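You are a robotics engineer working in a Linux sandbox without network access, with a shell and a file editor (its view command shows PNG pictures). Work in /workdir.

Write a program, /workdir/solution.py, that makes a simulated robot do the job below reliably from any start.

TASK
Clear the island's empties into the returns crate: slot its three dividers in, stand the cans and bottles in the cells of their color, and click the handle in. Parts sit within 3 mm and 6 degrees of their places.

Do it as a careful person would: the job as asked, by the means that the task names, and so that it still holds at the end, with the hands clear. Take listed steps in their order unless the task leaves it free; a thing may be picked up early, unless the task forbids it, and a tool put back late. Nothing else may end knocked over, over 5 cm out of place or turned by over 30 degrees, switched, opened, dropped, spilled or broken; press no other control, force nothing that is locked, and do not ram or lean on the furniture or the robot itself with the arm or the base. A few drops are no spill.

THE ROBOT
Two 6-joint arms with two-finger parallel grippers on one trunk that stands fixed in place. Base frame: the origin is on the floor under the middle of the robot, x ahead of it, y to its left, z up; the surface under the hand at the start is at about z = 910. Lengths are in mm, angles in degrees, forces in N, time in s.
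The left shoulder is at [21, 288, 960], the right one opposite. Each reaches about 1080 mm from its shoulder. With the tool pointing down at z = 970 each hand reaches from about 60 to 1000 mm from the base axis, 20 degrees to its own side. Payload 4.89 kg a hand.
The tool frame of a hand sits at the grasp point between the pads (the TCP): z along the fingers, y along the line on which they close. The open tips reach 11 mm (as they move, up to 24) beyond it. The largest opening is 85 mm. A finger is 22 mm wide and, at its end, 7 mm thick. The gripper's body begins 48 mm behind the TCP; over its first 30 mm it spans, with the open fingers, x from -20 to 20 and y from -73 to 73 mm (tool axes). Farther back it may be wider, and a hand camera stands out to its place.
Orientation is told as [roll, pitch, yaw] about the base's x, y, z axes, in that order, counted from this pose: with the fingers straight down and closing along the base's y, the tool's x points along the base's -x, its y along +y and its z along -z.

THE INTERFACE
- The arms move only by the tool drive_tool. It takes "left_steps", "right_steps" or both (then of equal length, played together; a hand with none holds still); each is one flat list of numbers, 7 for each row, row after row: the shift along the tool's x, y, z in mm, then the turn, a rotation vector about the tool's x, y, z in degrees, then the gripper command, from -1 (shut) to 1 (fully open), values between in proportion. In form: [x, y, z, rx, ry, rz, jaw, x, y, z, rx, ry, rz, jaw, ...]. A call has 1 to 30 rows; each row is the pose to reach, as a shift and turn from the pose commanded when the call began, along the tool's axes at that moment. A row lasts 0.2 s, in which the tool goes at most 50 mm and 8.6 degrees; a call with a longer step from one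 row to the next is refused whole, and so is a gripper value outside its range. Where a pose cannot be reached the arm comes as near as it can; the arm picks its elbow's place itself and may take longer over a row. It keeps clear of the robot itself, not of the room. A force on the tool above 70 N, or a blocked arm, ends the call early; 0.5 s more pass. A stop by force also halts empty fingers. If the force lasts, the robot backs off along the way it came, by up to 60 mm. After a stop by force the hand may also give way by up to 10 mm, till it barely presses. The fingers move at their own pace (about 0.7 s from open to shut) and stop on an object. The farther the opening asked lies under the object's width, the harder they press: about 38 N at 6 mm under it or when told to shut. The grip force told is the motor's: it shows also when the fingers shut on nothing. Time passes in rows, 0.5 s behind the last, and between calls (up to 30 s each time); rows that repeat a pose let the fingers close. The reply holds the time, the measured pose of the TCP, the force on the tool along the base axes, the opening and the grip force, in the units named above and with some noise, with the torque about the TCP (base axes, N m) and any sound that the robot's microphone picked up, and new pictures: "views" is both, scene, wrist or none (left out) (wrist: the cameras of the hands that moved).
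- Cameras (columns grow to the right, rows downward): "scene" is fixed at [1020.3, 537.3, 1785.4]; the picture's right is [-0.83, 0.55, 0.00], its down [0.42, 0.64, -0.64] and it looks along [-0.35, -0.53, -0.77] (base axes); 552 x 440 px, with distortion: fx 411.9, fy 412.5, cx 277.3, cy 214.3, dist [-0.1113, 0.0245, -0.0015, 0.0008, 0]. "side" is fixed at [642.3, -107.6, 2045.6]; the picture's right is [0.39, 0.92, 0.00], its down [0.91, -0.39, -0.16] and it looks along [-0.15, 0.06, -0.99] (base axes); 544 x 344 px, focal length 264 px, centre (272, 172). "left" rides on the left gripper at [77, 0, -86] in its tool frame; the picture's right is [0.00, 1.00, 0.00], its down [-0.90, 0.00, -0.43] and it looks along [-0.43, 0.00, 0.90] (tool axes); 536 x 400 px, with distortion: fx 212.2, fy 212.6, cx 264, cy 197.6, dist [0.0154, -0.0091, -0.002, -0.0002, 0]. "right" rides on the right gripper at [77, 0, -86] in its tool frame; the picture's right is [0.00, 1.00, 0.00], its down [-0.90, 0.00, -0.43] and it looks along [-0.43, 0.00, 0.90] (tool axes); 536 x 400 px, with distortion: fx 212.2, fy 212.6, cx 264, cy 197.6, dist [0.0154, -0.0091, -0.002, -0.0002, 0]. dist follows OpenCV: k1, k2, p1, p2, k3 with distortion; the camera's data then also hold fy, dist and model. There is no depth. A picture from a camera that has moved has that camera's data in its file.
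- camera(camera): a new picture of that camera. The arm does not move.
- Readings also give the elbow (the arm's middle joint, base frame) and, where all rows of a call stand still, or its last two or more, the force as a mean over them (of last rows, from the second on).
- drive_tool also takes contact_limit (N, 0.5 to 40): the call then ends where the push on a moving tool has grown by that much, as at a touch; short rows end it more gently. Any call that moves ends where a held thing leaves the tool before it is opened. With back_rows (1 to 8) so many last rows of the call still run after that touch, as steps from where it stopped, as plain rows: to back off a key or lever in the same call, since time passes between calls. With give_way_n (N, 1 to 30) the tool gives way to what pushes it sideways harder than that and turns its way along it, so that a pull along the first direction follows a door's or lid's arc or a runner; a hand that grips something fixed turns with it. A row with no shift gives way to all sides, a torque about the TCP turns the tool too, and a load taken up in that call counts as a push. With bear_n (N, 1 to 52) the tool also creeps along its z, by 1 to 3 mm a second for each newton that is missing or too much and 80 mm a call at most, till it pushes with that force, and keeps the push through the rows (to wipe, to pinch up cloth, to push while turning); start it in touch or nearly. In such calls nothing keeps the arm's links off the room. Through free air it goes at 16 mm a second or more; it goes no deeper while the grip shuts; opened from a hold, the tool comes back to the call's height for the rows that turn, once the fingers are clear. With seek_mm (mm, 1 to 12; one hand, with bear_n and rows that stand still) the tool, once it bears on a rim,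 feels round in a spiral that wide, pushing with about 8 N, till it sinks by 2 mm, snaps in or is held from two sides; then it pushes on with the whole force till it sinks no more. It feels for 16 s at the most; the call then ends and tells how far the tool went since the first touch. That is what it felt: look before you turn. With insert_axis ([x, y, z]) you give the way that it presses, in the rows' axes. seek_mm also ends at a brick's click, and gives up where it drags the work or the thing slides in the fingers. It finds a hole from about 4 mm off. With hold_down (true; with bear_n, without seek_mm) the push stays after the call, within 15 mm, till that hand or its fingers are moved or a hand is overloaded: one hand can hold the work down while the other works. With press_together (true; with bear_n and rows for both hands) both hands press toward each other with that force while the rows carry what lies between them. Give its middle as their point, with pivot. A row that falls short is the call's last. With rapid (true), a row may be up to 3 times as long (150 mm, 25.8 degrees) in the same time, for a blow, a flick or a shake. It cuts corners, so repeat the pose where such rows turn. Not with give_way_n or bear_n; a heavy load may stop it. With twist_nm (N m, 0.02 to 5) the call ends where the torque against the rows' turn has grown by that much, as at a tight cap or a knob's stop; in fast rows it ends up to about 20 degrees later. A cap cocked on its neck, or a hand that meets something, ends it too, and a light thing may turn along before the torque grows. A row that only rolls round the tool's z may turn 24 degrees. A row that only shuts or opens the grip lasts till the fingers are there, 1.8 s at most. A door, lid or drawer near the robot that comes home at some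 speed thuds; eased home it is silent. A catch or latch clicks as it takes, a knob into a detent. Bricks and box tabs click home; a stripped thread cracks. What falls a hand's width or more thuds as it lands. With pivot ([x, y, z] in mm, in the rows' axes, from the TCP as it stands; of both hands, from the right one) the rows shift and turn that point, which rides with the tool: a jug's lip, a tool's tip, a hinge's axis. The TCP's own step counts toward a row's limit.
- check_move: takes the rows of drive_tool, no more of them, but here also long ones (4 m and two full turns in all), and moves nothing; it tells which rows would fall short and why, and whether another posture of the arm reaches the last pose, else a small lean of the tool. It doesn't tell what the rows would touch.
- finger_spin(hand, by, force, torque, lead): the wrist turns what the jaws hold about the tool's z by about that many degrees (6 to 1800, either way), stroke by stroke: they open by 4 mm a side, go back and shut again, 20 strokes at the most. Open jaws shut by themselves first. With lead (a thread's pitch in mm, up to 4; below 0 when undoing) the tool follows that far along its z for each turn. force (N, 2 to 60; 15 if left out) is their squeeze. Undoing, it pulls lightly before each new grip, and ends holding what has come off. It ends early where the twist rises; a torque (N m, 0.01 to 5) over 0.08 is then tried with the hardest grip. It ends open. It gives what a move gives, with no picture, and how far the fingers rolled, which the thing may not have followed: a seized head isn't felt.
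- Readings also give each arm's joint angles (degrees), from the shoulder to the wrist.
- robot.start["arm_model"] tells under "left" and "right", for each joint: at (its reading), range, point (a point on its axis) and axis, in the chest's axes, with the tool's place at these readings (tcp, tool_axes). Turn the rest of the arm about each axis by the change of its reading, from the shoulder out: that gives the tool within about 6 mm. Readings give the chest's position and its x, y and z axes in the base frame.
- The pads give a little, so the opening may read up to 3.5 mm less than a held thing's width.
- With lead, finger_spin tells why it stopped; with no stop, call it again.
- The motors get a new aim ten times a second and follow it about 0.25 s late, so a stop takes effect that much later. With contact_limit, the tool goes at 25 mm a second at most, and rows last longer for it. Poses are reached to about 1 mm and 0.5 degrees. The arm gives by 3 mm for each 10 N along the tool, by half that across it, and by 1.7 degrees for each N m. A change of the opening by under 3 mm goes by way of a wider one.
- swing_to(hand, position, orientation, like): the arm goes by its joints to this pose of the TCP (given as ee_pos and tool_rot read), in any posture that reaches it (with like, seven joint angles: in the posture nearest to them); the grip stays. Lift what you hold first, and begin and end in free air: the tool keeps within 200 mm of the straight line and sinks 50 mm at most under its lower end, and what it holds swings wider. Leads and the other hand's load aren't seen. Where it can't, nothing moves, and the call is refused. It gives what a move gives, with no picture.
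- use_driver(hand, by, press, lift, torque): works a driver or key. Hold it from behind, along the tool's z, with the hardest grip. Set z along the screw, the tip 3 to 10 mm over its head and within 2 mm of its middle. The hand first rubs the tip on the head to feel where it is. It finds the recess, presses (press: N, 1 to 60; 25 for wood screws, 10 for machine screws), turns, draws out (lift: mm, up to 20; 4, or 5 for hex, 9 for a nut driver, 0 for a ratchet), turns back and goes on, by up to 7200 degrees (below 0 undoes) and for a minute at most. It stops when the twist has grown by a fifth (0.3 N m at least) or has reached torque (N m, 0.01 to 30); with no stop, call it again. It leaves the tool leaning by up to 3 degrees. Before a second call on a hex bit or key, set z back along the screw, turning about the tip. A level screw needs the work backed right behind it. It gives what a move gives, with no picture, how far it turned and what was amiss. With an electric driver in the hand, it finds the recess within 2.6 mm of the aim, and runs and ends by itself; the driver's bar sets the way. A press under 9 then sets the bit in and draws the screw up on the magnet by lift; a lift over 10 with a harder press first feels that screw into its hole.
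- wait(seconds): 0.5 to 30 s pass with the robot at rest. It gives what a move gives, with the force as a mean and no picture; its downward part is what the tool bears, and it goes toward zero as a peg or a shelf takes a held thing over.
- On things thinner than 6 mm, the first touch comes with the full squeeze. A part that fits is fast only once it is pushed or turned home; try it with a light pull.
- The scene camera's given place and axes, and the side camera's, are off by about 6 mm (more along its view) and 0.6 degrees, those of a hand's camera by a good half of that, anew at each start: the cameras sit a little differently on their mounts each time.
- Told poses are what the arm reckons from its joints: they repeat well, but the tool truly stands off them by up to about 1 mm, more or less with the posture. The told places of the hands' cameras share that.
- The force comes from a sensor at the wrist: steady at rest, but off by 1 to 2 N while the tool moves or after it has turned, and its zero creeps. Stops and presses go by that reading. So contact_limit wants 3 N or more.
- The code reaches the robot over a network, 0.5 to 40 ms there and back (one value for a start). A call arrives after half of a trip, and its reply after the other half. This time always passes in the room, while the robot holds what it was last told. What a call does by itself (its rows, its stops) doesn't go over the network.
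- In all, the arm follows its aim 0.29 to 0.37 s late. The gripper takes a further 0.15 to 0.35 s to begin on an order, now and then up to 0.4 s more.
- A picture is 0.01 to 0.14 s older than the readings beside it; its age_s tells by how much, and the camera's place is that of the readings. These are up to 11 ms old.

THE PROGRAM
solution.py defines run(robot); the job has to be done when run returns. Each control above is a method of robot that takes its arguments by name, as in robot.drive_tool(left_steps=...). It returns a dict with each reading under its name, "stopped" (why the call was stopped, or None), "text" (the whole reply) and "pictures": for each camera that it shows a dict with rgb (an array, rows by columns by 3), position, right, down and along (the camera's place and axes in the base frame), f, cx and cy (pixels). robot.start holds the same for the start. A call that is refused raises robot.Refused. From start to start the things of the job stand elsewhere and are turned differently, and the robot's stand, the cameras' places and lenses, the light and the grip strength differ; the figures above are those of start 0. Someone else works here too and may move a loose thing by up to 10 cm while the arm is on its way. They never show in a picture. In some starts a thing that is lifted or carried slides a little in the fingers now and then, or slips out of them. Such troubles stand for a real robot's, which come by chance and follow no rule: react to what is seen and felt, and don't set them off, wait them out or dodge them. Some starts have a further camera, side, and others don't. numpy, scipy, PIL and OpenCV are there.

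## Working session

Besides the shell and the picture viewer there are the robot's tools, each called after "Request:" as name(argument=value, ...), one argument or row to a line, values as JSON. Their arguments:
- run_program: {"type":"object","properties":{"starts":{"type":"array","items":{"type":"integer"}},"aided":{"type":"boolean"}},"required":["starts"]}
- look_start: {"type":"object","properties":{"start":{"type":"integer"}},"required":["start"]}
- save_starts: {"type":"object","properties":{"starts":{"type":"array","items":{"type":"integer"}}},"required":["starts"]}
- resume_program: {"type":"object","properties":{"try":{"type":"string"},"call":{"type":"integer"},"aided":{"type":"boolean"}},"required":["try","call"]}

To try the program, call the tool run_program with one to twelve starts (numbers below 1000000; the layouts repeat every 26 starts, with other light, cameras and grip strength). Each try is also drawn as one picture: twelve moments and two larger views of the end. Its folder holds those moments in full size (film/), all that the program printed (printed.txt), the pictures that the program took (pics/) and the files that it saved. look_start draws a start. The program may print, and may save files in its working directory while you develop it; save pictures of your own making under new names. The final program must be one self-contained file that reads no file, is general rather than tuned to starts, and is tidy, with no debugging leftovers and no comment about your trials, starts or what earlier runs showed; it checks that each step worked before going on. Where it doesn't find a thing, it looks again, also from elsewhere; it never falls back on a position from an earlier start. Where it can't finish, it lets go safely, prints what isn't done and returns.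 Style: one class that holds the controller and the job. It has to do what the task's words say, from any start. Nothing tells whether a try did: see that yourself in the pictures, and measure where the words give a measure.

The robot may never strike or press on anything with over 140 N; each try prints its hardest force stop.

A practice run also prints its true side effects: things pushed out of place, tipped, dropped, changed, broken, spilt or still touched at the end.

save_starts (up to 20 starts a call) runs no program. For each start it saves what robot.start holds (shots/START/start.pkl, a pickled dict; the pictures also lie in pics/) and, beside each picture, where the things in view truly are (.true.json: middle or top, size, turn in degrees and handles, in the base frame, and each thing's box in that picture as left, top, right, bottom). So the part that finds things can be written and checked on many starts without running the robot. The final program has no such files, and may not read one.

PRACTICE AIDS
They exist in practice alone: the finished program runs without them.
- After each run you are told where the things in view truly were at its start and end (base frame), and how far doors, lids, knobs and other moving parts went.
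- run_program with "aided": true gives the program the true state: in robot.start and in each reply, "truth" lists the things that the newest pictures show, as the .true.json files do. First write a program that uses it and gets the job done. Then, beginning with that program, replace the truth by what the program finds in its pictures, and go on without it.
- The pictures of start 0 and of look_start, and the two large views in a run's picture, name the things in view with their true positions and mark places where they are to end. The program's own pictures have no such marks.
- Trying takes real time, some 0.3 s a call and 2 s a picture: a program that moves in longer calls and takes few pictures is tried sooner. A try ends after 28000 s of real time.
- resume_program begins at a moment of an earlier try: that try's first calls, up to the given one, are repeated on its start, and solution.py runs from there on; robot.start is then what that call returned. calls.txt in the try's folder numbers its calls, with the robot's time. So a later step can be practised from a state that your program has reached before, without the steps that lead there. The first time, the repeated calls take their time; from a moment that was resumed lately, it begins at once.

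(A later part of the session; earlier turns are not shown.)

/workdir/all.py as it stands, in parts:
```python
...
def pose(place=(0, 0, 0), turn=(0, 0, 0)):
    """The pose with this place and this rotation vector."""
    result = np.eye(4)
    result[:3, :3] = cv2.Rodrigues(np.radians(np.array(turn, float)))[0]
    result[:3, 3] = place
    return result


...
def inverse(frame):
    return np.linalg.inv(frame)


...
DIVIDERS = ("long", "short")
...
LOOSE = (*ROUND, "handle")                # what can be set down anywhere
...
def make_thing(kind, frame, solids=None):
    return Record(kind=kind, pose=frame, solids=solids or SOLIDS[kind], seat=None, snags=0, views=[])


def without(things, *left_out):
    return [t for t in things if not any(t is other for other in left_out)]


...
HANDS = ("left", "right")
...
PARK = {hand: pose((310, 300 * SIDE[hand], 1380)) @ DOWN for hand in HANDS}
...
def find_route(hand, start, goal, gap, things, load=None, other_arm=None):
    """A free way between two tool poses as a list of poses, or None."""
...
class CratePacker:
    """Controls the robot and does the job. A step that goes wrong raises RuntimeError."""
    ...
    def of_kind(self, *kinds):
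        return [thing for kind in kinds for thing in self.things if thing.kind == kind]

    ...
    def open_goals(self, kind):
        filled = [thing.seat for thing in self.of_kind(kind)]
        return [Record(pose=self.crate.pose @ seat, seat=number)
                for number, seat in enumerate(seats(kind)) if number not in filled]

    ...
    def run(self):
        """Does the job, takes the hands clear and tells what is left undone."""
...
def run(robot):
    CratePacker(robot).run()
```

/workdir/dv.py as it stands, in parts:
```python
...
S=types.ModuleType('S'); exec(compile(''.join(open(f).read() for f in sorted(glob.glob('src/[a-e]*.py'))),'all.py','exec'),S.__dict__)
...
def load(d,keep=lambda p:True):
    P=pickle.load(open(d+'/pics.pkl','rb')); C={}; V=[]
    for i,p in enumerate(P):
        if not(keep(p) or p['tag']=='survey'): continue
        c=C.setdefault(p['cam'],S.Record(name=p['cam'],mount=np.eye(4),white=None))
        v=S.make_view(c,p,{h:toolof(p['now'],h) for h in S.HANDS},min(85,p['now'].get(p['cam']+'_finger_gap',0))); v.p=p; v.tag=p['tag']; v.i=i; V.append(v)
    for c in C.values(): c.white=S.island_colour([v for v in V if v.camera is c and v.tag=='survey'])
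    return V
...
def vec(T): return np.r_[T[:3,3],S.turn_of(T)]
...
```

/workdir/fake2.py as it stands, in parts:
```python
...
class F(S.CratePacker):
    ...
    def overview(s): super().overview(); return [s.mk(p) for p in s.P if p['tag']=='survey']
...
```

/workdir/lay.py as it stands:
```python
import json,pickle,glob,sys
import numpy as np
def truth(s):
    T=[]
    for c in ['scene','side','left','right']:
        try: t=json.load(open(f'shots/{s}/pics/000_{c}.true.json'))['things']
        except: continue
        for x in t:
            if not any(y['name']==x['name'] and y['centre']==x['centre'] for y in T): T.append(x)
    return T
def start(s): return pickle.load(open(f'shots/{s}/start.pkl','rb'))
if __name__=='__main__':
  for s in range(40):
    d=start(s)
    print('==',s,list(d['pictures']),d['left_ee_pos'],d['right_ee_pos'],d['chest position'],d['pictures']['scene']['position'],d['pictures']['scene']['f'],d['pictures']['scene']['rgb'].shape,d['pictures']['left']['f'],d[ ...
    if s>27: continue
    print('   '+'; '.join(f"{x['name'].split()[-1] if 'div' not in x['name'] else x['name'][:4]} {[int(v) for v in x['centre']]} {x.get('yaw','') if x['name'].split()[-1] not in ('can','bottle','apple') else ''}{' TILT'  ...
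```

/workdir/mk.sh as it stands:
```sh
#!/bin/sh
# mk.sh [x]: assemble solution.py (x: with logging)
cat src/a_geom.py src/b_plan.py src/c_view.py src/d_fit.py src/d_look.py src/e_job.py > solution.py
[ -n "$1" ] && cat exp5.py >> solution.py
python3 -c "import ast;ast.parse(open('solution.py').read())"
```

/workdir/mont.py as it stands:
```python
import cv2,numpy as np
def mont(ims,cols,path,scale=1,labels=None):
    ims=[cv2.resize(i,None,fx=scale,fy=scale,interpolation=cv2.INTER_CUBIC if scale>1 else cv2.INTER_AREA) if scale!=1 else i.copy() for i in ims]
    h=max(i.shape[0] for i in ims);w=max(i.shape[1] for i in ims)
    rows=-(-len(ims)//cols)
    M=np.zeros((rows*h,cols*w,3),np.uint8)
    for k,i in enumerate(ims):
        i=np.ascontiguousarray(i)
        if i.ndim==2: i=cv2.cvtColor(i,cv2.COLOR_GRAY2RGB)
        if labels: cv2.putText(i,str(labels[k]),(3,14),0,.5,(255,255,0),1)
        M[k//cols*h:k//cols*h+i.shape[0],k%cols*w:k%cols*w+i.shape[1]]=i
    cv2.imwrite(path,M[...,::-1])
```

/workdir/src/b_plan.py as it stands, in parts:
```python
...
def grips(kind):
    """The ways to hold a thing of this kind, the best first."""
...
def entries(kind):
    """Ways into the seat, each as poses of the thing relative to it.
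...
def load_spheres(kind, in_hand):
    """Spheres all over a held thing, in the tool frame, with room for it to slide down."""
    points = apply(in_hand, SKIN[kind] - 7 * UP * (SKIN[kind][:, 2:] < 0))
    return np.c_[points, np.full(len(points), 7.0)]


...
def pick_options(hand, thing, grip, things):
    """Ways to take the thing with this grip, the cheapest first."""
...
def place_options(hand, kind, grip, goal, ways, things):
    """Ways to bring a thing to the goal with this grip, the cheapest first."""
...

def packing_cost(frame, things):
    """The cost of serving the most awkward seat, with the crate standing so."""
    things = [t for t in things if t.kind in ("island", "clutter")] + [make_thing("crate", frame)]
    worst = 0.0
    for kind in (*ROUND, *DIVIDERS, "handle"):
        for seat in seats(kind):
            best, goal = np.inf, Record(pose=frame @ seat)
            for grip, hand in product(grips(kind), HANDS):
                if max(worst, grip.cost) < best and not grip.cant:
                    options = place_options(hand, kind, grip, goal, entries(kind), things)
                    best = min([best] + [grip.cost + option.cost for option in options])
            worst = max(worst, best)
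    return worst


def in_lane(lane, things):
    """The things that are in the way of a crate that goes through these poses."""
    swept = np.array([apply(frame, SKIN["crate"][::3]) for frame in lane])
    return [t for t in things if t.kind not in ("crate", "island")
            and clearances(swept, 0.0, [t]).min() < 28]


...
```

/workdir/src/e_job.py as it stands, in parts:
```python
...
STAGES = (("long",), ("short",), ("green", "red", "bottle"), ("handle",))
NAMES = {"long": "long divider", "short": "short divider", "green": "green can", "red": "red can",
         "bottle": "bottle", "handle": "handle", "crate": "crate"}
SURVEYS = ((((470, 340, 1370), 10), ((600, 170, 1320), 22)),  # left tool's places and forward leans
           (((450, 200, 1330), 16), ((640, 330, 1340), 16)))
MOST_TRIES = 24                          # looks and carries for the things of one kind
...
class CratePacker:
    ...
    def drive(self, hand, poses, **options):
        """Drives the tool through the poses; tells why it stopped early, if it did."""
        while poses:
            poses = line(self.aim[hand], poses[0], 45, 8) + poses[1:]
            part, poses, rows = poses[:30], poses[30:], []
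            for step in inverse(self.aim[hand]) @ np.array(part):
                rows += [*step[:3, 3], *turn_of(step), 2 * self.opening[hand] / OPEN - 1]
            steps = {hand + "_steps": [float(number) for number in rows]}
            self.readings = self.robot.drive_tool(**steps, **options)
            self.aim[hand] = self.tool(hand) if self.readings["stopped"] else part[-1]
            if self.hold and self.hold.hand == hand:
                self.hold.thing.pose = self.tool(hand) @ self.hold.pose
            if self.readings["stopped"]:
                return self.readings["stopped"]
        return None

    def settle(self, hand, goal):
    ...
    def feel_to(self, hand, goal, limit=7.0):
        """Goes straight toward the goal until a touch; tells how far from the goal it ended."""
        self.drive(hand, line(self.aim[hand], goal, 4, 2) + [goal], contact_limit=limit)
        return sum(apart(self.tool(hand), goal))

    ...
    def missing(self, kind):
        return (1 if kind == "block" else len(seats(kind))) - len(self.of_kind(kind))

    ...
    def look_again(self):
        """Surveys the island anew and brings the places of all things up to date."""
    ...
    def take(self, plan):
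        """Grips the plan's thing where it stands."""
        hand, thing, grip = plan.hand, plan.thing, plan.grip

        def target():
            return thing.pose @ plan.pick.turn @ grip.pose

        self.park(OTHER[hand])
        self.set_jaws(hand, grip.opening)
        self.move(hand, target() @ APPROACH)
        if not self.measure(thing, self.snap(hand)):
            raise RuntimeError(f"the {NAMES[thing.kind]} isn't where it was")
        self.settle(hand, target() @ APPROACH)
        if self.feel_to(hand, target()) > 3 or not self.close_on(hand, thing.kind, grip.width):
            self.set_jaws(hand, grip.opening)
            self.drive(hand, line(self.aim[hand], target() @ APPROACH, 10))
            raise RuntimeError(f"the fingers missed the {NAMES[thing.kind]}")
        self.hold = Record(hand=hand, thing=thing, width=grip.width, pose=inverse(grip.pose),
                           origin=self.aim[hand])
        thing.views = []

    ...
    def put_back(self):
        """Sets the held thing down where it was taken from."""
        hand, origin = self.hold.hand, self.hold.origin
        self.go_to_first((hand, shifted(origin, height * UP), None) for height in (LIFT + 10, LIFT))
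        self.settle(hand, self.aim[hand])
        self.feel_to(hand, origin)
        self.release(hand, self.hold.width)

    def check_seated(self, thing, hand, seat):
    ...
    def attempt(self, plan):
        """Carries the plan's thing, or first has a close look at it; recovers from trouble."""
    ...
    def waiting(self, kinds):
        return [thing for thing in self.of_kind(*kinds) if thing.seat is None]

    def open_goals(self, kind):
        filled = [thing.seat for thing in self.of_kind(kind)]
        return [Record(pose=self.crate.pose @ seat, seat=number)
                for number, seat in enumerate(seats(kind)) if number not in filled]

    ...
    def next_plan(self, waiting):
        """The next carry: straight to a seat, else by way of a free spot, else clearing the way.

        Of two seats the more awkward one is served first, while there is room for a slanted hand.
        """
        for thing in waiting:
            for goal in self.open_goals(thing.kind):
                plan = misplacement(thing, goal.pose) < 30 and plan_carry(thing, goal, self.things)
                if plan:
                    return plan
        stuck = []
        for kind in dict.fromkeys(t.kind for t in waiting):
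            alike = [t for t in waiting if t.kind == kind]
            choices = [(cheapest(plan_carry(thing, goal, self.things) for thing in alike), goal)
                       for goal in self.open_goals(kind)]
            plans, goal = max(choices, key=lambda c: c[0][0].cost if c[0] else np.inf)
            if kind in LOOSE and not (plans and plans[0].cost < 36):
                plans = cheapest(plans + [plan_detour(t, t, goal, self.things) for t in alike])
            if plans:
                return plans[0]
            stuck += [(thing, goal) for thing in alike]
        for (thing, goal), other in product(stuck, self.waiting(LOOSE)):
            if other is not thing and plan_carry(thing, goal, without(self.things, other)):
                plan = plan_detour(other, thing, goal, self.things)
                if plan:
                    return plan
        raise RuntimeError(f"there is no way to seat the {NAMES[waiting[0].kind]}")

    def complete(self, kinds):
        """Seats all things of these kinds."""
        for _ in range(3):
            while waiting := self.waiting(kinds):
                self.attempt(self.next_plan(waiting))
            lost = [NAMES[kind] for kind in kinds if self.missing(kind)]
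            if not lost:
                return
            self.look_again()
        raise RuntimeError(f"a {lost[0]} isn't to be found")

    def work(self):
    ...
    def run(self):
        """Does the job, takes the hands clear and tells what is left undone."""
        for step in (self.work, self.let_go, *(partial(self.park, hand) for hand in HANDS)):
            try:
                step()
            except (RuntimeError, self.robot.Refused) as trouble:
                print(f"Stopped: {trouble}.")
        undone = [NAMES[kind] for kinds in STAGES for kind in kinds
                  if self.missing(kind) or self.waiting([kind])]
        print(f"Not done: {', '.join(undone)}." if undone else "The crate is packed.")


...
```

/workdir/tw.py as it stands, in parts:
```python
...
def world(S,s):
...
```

View /workdir/v/a.png

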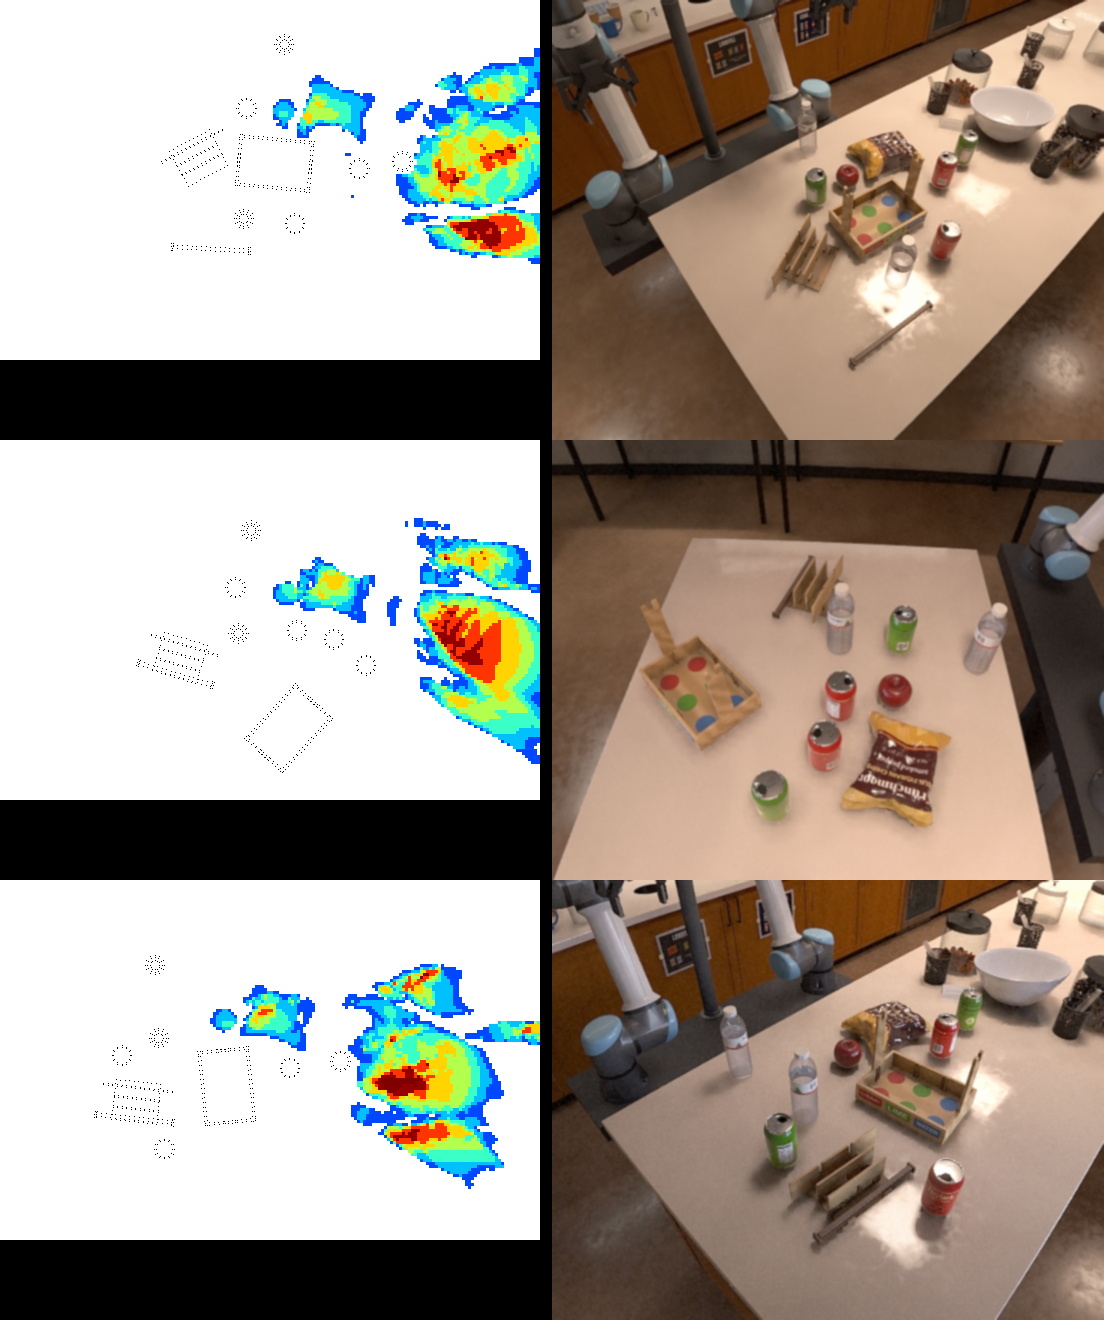

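```bash
cd /workdir && cat > m11.py <<'EOF'
from dv import *
def W(n): return [S.make_thing(k,p,so) for k,p,so in pickle.load(open('v/w_%s.pkl'%n,'rb'))]
for n in (15,48):
    T=W(n); g=max((t for t in T if t.kind=='green'),key=lambda t:t.pose[1,3]); print(n,g.pose[:3,3])
    H=(T[-1].solids[0].distances<0).sum(2)*10; i,j=((g.pose[:2,3]-T[-1].pose[:2,3])/10).round().astype(int); print(H[i-8:i+9,j-5:j+12]//10)
    for gr in S.grips('green')[:5]:
        P=S.pick_options('left',g,gr,T); print(len(P),[round(p.cost) for p in P[:4]])
        for p in P[:1]:
            print('  ',bool(S.find_route('left',p.tools[0],S.PARK['left'],85,T)),bool(S.find_route('left',p.tools[-1],S.PARK['left'],65,S.without(T,g),S.load_spheres('green',S.inverse(gr.pose)))))
EOF
OMP_NUM_THREADS=1 timeout 500 python3 m11.py & OMP_NUM_THREADS=1 timeout 550 python3 fake2.py "[RUNS[2]]" -v | cut -c1-300; wait
```

```text
15 [633.31 635.81 971.  ]
[[ 0  0  0  0  0  0  0  0  0  0  0  5  8  0  0  5  8]
 [ 0  0  0  0  0  0  0  0  0  0  5  5  8  8  8  8  8]
 [ 0  0  0  0  0  0  0  0  0  0  5  8 11  8  8 11 11]
 [ 0  0  0  0  0  0  0  0  0  0  0  8  8  8  8 11 11]
 [ 0  0  0  0  0  0  0  0  0  0  0  8  8  8  8 11 11]
 [ 0  0  0  0  0  0  0  0  0  0  0  8  8 11  8 11 11]
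 [ 0  0  0  0  0  0  0  0  0  5  8  8 11 11 11 14 11]
 [ 0  0  0  0  0  0  0  0  0  8  8 11 11 11 11 14 17]
 [ 0  0  0  0  0  0  0  0  0  0 11 11 11 11 11 17 17]
 [ 0  0  0  0  0  0  0  0  0  0 11 11 11 11 11 17 21]
 [ 0  0  0  0  0  0  0  0  0  8  8  8  8 11 11 17 21]
 [ 0  0  0  0  0  0  0  0  0 11  8  8  8  8 11 14 17]
 [ 0  0  0  0  0  0  0  0 11 14 11  8  8  8 11 14 14]
 [ 0  0  0  5  5  8  8 11 11 14 14 11 11 11 14 14 17]
 [ 0  0  0  5  5  5  5  8  8 14 14 14 14 14 14 14 17]
 [ 0  0  0  5  5  5  5  8  8 11 14 14 14 14 14 14 14]
 [ 0  0  0  5  5  5  5  5  8  8 11 14 14 14 14 14 14]]
0 []
0 []
0 []
0 []
0 []
48 [699.02 430.23 971.  ]
[[ 0  0  0  0  0  0  0  0  0  0  0  5  8  8 11 11  8]
 [ 0  0  0  0  0  0  0  0  0  0  5  5  5  8  8 11  8]
 [ 0  0  0  0  0  0  0  0  0  0  5  5  5  8  8 11 14]
 [ 0  0  0  0  0  0  0  0  5  5  5  5  8 11  8 11 14]
 [ 0  0  0  0  0  0  0  0  5  5  5  5  5 14 11 11 11]
 [ 0  0  0  0  0  0  0  0  0  5  5  5  5  8  8  8  8]
 [ 0  0  0  0  0  0  0  0  0  0  5  5  5  5  5  5  8]
 [ 0  0  0  0  0  0  0  0  0  0  0  5  5  5  5  5  8]
 [ 0  0  0  0  0  0  0  0  0  0  0  0  5  5  5  5  8]
 [ 0  0  0  0  0  0  0  0  0  0  0  0  8  8  8  8 11]
 [ 0  0  0  0  0  0  0  0  0  0  0  5  8  8  8 11 11]
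 [ 0  0  0  0  0  0  0  0  0  0  0  5  8  8 11 11 14]
 [ 0  0  0  0  0  0  0  0  0  0  0  5  5  8 11 11 14]
 [ 0  0  0  0  0  0  0  0  0  0  0  5  5  8 11 14 17]
 [ 0  0  0  0  0  0  0  0  0  0  0  5  5 14 14 17 21]
 [ 0  0  0  0  0  0  0  0  0  0  0 11 11 14 14 17 21]
 [ 0  0  0  0  0  0  0  0  0  0  0 11 11 14 14 14 17]]
23 [0, 0, 1, 1]
   True True
23 [0, 1, 1, 1]
   True True
19 [1, 1, 1, 1]
   True True
19 [0, 0, 1, 1]
   True True
15 [1, 1, 2, 3]
   True True
left [array([ 878.,  276., 1240.,   90.,  -30.,    0.]), array([ 883.,  332., 1234., -150.,   26.,   15.]), array([ 851.,  376., 1198.,  -30.,    0.,  -45.]), array([ 851.,  125., 1198.,   30.,    0.,  -45.])]
right [array([ 848.,  124., 1195.,    0.,   22.,  -39.]), array([ 745.,   93., 1259.,  150.,  -39.,   23.]), array([ 756.,   74., 1259.,  -90.,   39.,   22.]), array([ 835.,  147., 1195.,   60.,  -23.,  -39.])]
red:l+0(0)->[420. 510.] 37
bot:l-15(1)->[630. -90.] 39
cra:l+30(74)->[-162. -122.] 39
Stopped: there is no way to seat the long divider.
Not done: long divider, short divider, green can, red can, bottle, handle.
008_start19 red:l+0(0)->[420. 510.] bot:l-15(1)->[630. -90.] cra:l+30(74)->[-162. -122.] sim 181s cpu 41s
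```

```bash
cd /workdir && cat tw.py; echo ----; cat fake.py; echo ---; cat o0.txt o1.txt | cut -c1-260 | head -50
```

```text
from lay import *
def world(S,s):
    T=truth(s); W=[]; n=0
    for t in T:
        k={'returns crate':'crate','long divider':'long','short divider':'short','handle bar':'handle','empty water bottle':'bottle','soda can':'can'}.get(t['name'])
        c=np.array(t['centre'])
        if k=='can': k='red' if n<2 else 'green'; n+=1
        if k=='crate': c[2]=910
        if k: W.append(S.make_thing(k,S.yawed(t['yaw'],c)))
        if k=='long': W.append(S.make_thing('block',W[-1].pose@S.pose((0,-46,-39))))
        if t['name']=='apple': W.append(S.make_thing('island',S.pose(c-(291,595,34))))
        if t['name']=='apple': W.append(S.make_thing('clutter',S.pose(c),[S.drum(39,-34,34)]))
        if t['name']=='apple': W.append(S.make_thing('clutter',S.pose(c+(180,-595+1100+300,40)),[S.box((0,0,0),(400,300,80))]))
        if t['name']=='chip bag': W.append(S.make_thing('clutter',S.yawed(-14,c),[S.box((0,0,0),(85,110,40))]))
    return W
----
# kinematic offline run of the job's planning
import sys,time,types
from tw import *
S=types.ModuleType('S'); exec(''.join(open(f'src/{f}.py').read() for f in('a_geom','b_plan','e_job')),S.__dict__)
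np.set_printoptions(suppress=True,precision=0,linewidth=200)
class F(S.CratePacker):
    def __init__(s,n):
        s.T=None; s.n=n; super().__init__(S.Record(start=start(n))); s.T=dict(s.aim); s.rows=0; s.calls=0; s.log=[]; s.pics=0
    def tool(s,h): return s.T[h] if s.T else super().tool(h)
    def gap(s,h): return s.hold.grip.width if s.hold and s.hold.hand==h else s.opening[h]
    def drive(s,h,P,**k):
        s.T[h]=s.aim[h]=P[-1]; s.rows+=len(P); s.calls+=1+len(P)//31
        if S.arm_posture(h,np.array(P))[0].min()<-1: s.log.append('REACH!')
        if s.hold and s.hold.hand==h: s.hold.thing.pose=P[-1]@s.hold.pose
    def snap(s,c): s.pics+=1; return S.Record(tool=s.T.get(c),camera=c)
    def close_on(s,*a): return True
    def discover(s,v):
        s.things=world(S,s.n); s.crate=s.things[0]
    def measure(s,t,v): t.views.append(v); return True
    def inspect(s,t,hands): s.measure(t,s.look_at(t,hands,250,25))
    def calibrate(s,h):
        V=[]
        for k in range(3): V.append(s.look_at(s.crate,[h],330,0,V))
        if '-v' in sys.argv: print(h,[(S.to_state(h,v.tool)) for v in V])
    def check_hold(s,v): pass
    def check_crate(s,v): pass
    def check_stage(s,k): pass
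    def check_placed(s,t,h,g): t.seat=g.seat
    def recover(s,t,h): s.log.append('RECOVER'); t.tries+=1; t.pose=s.hold.origin if s.hold else t.pose; s.hold=None
    def take(s,p):
        s.log.append(f"{p.thing.kind[:3]}:{p.hand[0]}{round(np.degrees(np.arcsin(p.grip.pose[0,2]))):+d}({p.cost:.0f})"+(f"->{p.way[-1][:2,3]-p.way[0][:2,3]}" if p.thing is s.crate else '' if p.place.goal.seat is not None else f"->{p.place.goal.pose[:2,3]}"))
        if "-v" in sys.argv: print(s.log[-1],round(time.process_time()),flush=True)
        super().take(p)
for n in eval(sys.argv[1]):
    t0=time.time(); f=F(n)
    try:
        f.work()
        for h in S.HANDS: f.park(h)
    except RuntimeError as e: f.log.append('FAIL '+str(e))
    print(n,' '.join(f.log),'sim %.0fs cpu %.0fs'%(f.rows*.2+f.calls*.5,time.time()-t0),flush=True)
---
The crate is packed.
008_start0 lon:r-10(14) sho:r+0(17) sho:r+10(12) gre:l+0(2) gre:l+0(3) red:l+30(15) red:r-60(39)->[480. -90.] red:l+30(29) bot:l-15(2) bot:l-15(2) han:r-30(14) sim 472s cpu 151s
Stopped: there is no way to seat the green can.
Not done: green can, handle.
009_start15 lon:l-10(12) sho:l+0(18) sho:r-10(9) gre:l+0(3) red:l-30(28) bot:l+0(1) red:l+30(13) bot:l-15(2) sim 351s cpu 128s
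The crate is packed.
009_start20 lon:r-10(14) sho:r-10(17) sho:r+0(12) gre:l+0(2) gre:l+0(3) red:l+30(17) red:r+30(30) bot:l-15(2) bot:l+0(1) han:r-30(15) sim 450s cpu 212s
The crate is packed.
008_start22 lon:r-10(17) sho:r-30(41) sho:r-10(10) gre:l-15(3) gre:r-15(11) red:l+15(20) bot:r-45(6) red:r-30(40)->[ 540. -330.] red:l+15(30) bot:l-30(4) han:r-30(15) sim 481s cpu 143s
Stopped: there is no way to seat the long divider.
Not done: long divider, short divider, green can, red can, bottle, handle.
008_start19 red:l+0(0)->[420. 510.] bot:l-15(1)->[630. -90.] cra:l+30(74)->[-162. -122.] sim 181s cpu 78s
The crate is packed.
009_start10 lon:l+0(12) sho:l+0(17) sho:l-10(11) gre:l+0(2) gre:l-60(35)->[420.  30.] gre:l+0(2) red:l+15(17) red:r-30(39)->[ 540. -300.] red:l+15(29) bot:l+0(1) bot:l+0(1) han:l+10(16) sim 466s cpu 118s
The crate is packed.
008_start42 lon:r+0(12) sho:r-10(18) sho:r+0(10) gre:l+0(3) gre:l+15(6) red:l+15(15) red:l+30(29) bot:l-15(2) bot:l+0(1) han:r+0c-12(73)->[ 780. -390.] han:r-20(14) sim 453s cpu 168s
```

```bash
cd /workdir && sed -i 's/S.drum(39,-34,34)/S.drum(42,-34,60)/; s/S.box((0,0,0),(85,110,40))/S.box((0,0,0),(85,110,40)),S.box((0,0,40),(50,60,80))/' tw.py && cat > fake.py <<'EOF'
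# kinematic offline run of the job's planning in the true world (numbers) or a saved one (strings)
from fake2 import *
import tw
class G(F):
    def __init__(s,n):
        s.n=n; s.T=None; S.CratePacker.__init__(s,S.Record(start=tw.start(int(n)%26),Refused=KeyError)); s.T=dict(s.aim); s.rows=0; s.calls=0; s.log=[]
    def discover(s):
        S.CratePacker.overview(s)
        s.things=tw.world(S,s.n) if type(s.n)==int else [S.make_thing(k,p,so) for k,p,so in pickle.load(open('v/w_%s.pkl'%s.n,'rb'))]
        s.crate=s.of_kind('crate')[0]
if __name__=='__main__':
  for n in eval(sys.argv[1]):
    t0=time.time(); f=G(n); f.run()
    print(n,' '.join(f.log),'sim %.0fs cpu %.0fs'%(f.rows*.2+f.calls*.5,time.time()-t0),flush=True)
EOF
cat > m11.py <<'EOF'
from fake import *
f=G('19'); f.run(); T=f.things; L=f.of_kind('long')[0]; goal=f.open_goals('long')[0]
print([(t.kind,vec(t.pose)[[0,1,5]]) for t in T]); print(S.packing_cost(f.crate.pose,T))
for g in S.grips('long'):
    for h in S.HANDS:
        a=S.pick_options(h,L,g,T); b=S.place_options(h,'long',g,goal,S.entries('long'),S.without(T,L)); E=[t for t in T if t.kind not in S.LOOSE]
        a2=S.pick_options(h,L,g,E); b2=S.place_options(h,'long',g,goal,S.entries('long'),S.without(E,L))
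        if b2: print(h,vec(g.pose@S.DOWN),[round(o[0].cost) if o else None for o in (a,b,a2,b2)])
EOF
export OMP_NUM_THREADS=1; timeout 500 python3 m11.py & timeout 550 python3 fake.py "[19]" | cut -c1-400; wait
```

```text
Stopped: there is no way to seat the long divider.
Not done: long divider, short divider, green can, red can, bottle, handle.
[('island', array([ 315., -355.,    0.])), ('crate', array([817., 138., 177.])), ('block', array([ 822., -104.,   73.])), ('long', array([779., -90.,  73.])), ('short', array([ 812., -100.,   73.])), ('short', array([ 844., -112.,   73.])), ('red', array([420., 510.,   0.])), ('red', array([759., 408.,   0.])), ('green', array([846., 515.,   0.])), ('green', array([587.,  81.,   0.])), ('bottle', array([397., 132.,   0.])), ('bottle', array([630., -90.,   0.])), ('handle', array([ 875., -121.,   73.])), ('clutter', array([ 100., -700.,    0.]))]
8.523790632720761
left [ 0.  0. 26.  0.  0.  0.] [None, 11, None, 11]
left [20.  0. 26.  0.  0.  0.] [None, 4, None, 4]
left [-19.   0.  25.   0.  10.   0.] [None, 14, None, 13]
left [ 19.   0.  25.   0. -10.   0.] [None, 28, None, 28]
left [ 61.   0.  25.   0. -10.   0.] [None, 13, None, 13]
The crate is packed.
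19 bot:l-15(1)->[630. -90.] red:l+0(1)->[480. -30.] cra:l-30(46)->[-254.  -25.] bot:r+0(38)->[ 420. -180.] lon:l-20(28) sho:r-30(43) sho:r-10(15) gre:l-15(3) gre:l+0(3) red:l+15(16) red:l+15(30) bot:l-15(2) bot:l-15(2) han:r-40(35)->[ 630. -120.] han:l-20(13) sim 582s cpu 83s
```

```bash
cd /workdir && python3 - <<'EOF'
p='src/b_plan.py'; s=open(p).read()
a=s.index('def packing_cost'); b=s.index('def in_lane')
s=s[:a]+'''def packing_cost(frame, things):
    """The cost of serving the most awkward seat, with the crate standing so.

    A divider can't be set down on the way, so the hand that seats it also has to reach it.
    """
    fixed = [t for t in things if t.kind in ("island", "clutter")] + [make_thing("crate", frame)]
    worst = 0.0
    for kind in (*DIVIDERS, *LOOSE):
        for seat, thing in zip(seats(kind), (t for t in things if t.kind == kind)):
            best, goal = np.inf, Record(pose=frame @ seat)
            for grip, hand in product(grips(kind), HANDS):
                if max(worst, grip.cost) < best and not grip.cant:
                    picks = [Record(cost=0)] if kind in LOOSE else pick_options(hand, thing, grip, fixed)
                    places = picks and place_options(hand, kind, grip, goal, entries(kind), fixed)
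                    best = min([best] + [grip.cost + picks[0].cost + place.cost for place in places])
            worst = max(worst, best)
    return worst


'''+s[b:]
open(p,'w').write(s)
EOF
cat > m11.py <<'EOF'
from fake import *
for n in range(26):
    W=tw.world(S,n); print(n,round(min(999,S.packing_cost(W[0].pose,W))),end='; ')
EOF
export OMP_NUM_THREADS=1; timeout 500 python3 m11.py & timeout 550 python3 fake.py "['19',19]" | cut -c1-400; wait
```

```text
0 9; 1 10; 2 9; 3 9; 4 8; 5 8; 6 7; 7 11; 8 8; 9 18; 10 8; 11 9; 12 10; 13 7; 14 10; 15 8; 16 8; 17 10; 18 8; 19 999; 20 8; 21 9; 22 9; 23 9; 24 9; 25 9; The crate is packed.
19 red:l+0(0)->[420. 510.] bot:l-15(1)->[630. -90.] cra:l-30(26)->[-223.  -24.] bot:l+0(36)->[420.  30.] lon:l-20(26) bot:r+0(42)->[ 600. -180.] sho:r-30(32) sho:r-20(14) gre:l-15(3) gre:l+0(2) red:l+15(19) red:l+30(29) bot:l-15(3) bot:l-15(2) han:r-40(35)->[ 630. -120.] han:l-30(13) sim 547s cpu 120s
The crate is packed.
19 bot:l-15(1)->[630. -90.] red:l+0(1)->[480. -30.] cra:l-30(46)->[-254.  -25.] bot:r+0(38)->[ 420. -180.] lon:l-20(28) sho:r-30(43) sho:r-10(15) gre:l-15(3) gre:l+0(3) red:l+15(16) red:l+15(30) bot:l-15(2) bot:l-15(2) han:r-40(35)->[ 630. -120.] han:l-20(13) sim 582s cpu 107s
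```

```bash
cd /workdir && python3 - <<'EOF'
p='src/e_job.py'; s=open(p).read()
def rep(a,b):
    global s
    assert s.count(a)==1,a
    s=s.replace(a,b)
rep('''SURVEYS = ((((470, 340, 1370), 10), ((600, 170, 1320), 22)),  # left tool's places and forward leans
           (((450, 200, 1330), 16), ((640, 330, 1340), 16)))''','''SURVEYS = (                              # the left tool's places and forward leans, for two rounds
    (((600, 170, 1320), 22), ((680, 560, 1330), 14), ((470, 340, 1370), 10)),
    (((450, 200, 1330), 16), ((660, 330, 1340), 16), ((560, 600, 1330), 14)))''')
rep('''origin=self.aim[hand])''','''origin=self.aim[hand], home=thing.pose)''')
rep('''        self.feel_to(hand, origin)
''','''        self.feel_to(hand, origin)
        self.hold.thing.pose = self.hold.home
''')
rep('''        raise RuntimeError(f"there is no way to seat the {NAMES[waiting[0].kind]}")
''','''        return None
''')
rep('''            while waiting := self.waiting(kinds):
                self.attempt(self.next_plan(waiting))
            lost = [NAMES[kind] for kind in kinds if self.missing(kind)]
            if not lost:
                return
            self.look_again()
        raise RuntimeError(f"a {lost[0]} isn't to be found")
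''','''            while plan := self.next_plan(self.waiting(kinds)):
                self.attempt(plan)
            if not self.undone(kinds):
                return
            self.look_again()
        raise RuntimeError(f"a {self.undone(kinds)[0]} isn't to be found or to be reached")
''')
rep('''    def open_goals(self, kind):''','''    def undone(self, kinds):
        return [NAMES[kind] for kind in kinds if self.missing(kind) or self.waiting([kind])]

    def open_goals(self, kind):''')
rep('''        undone = [NAMES[kind] for kinds in STAGES for kind in kinds
                  if self.missing(kind) or self.waiting([kind])]
''','''        undone = self.undone(sum(STAGES, ()))
''')
open(p,'w').write(s)
EOF
./mk.sh x; (OMP_NUM_THREADS=1 nohup python3 fake.py "range(26)" > o0.txt 2>&1 &)
```

```text
(no output)
```

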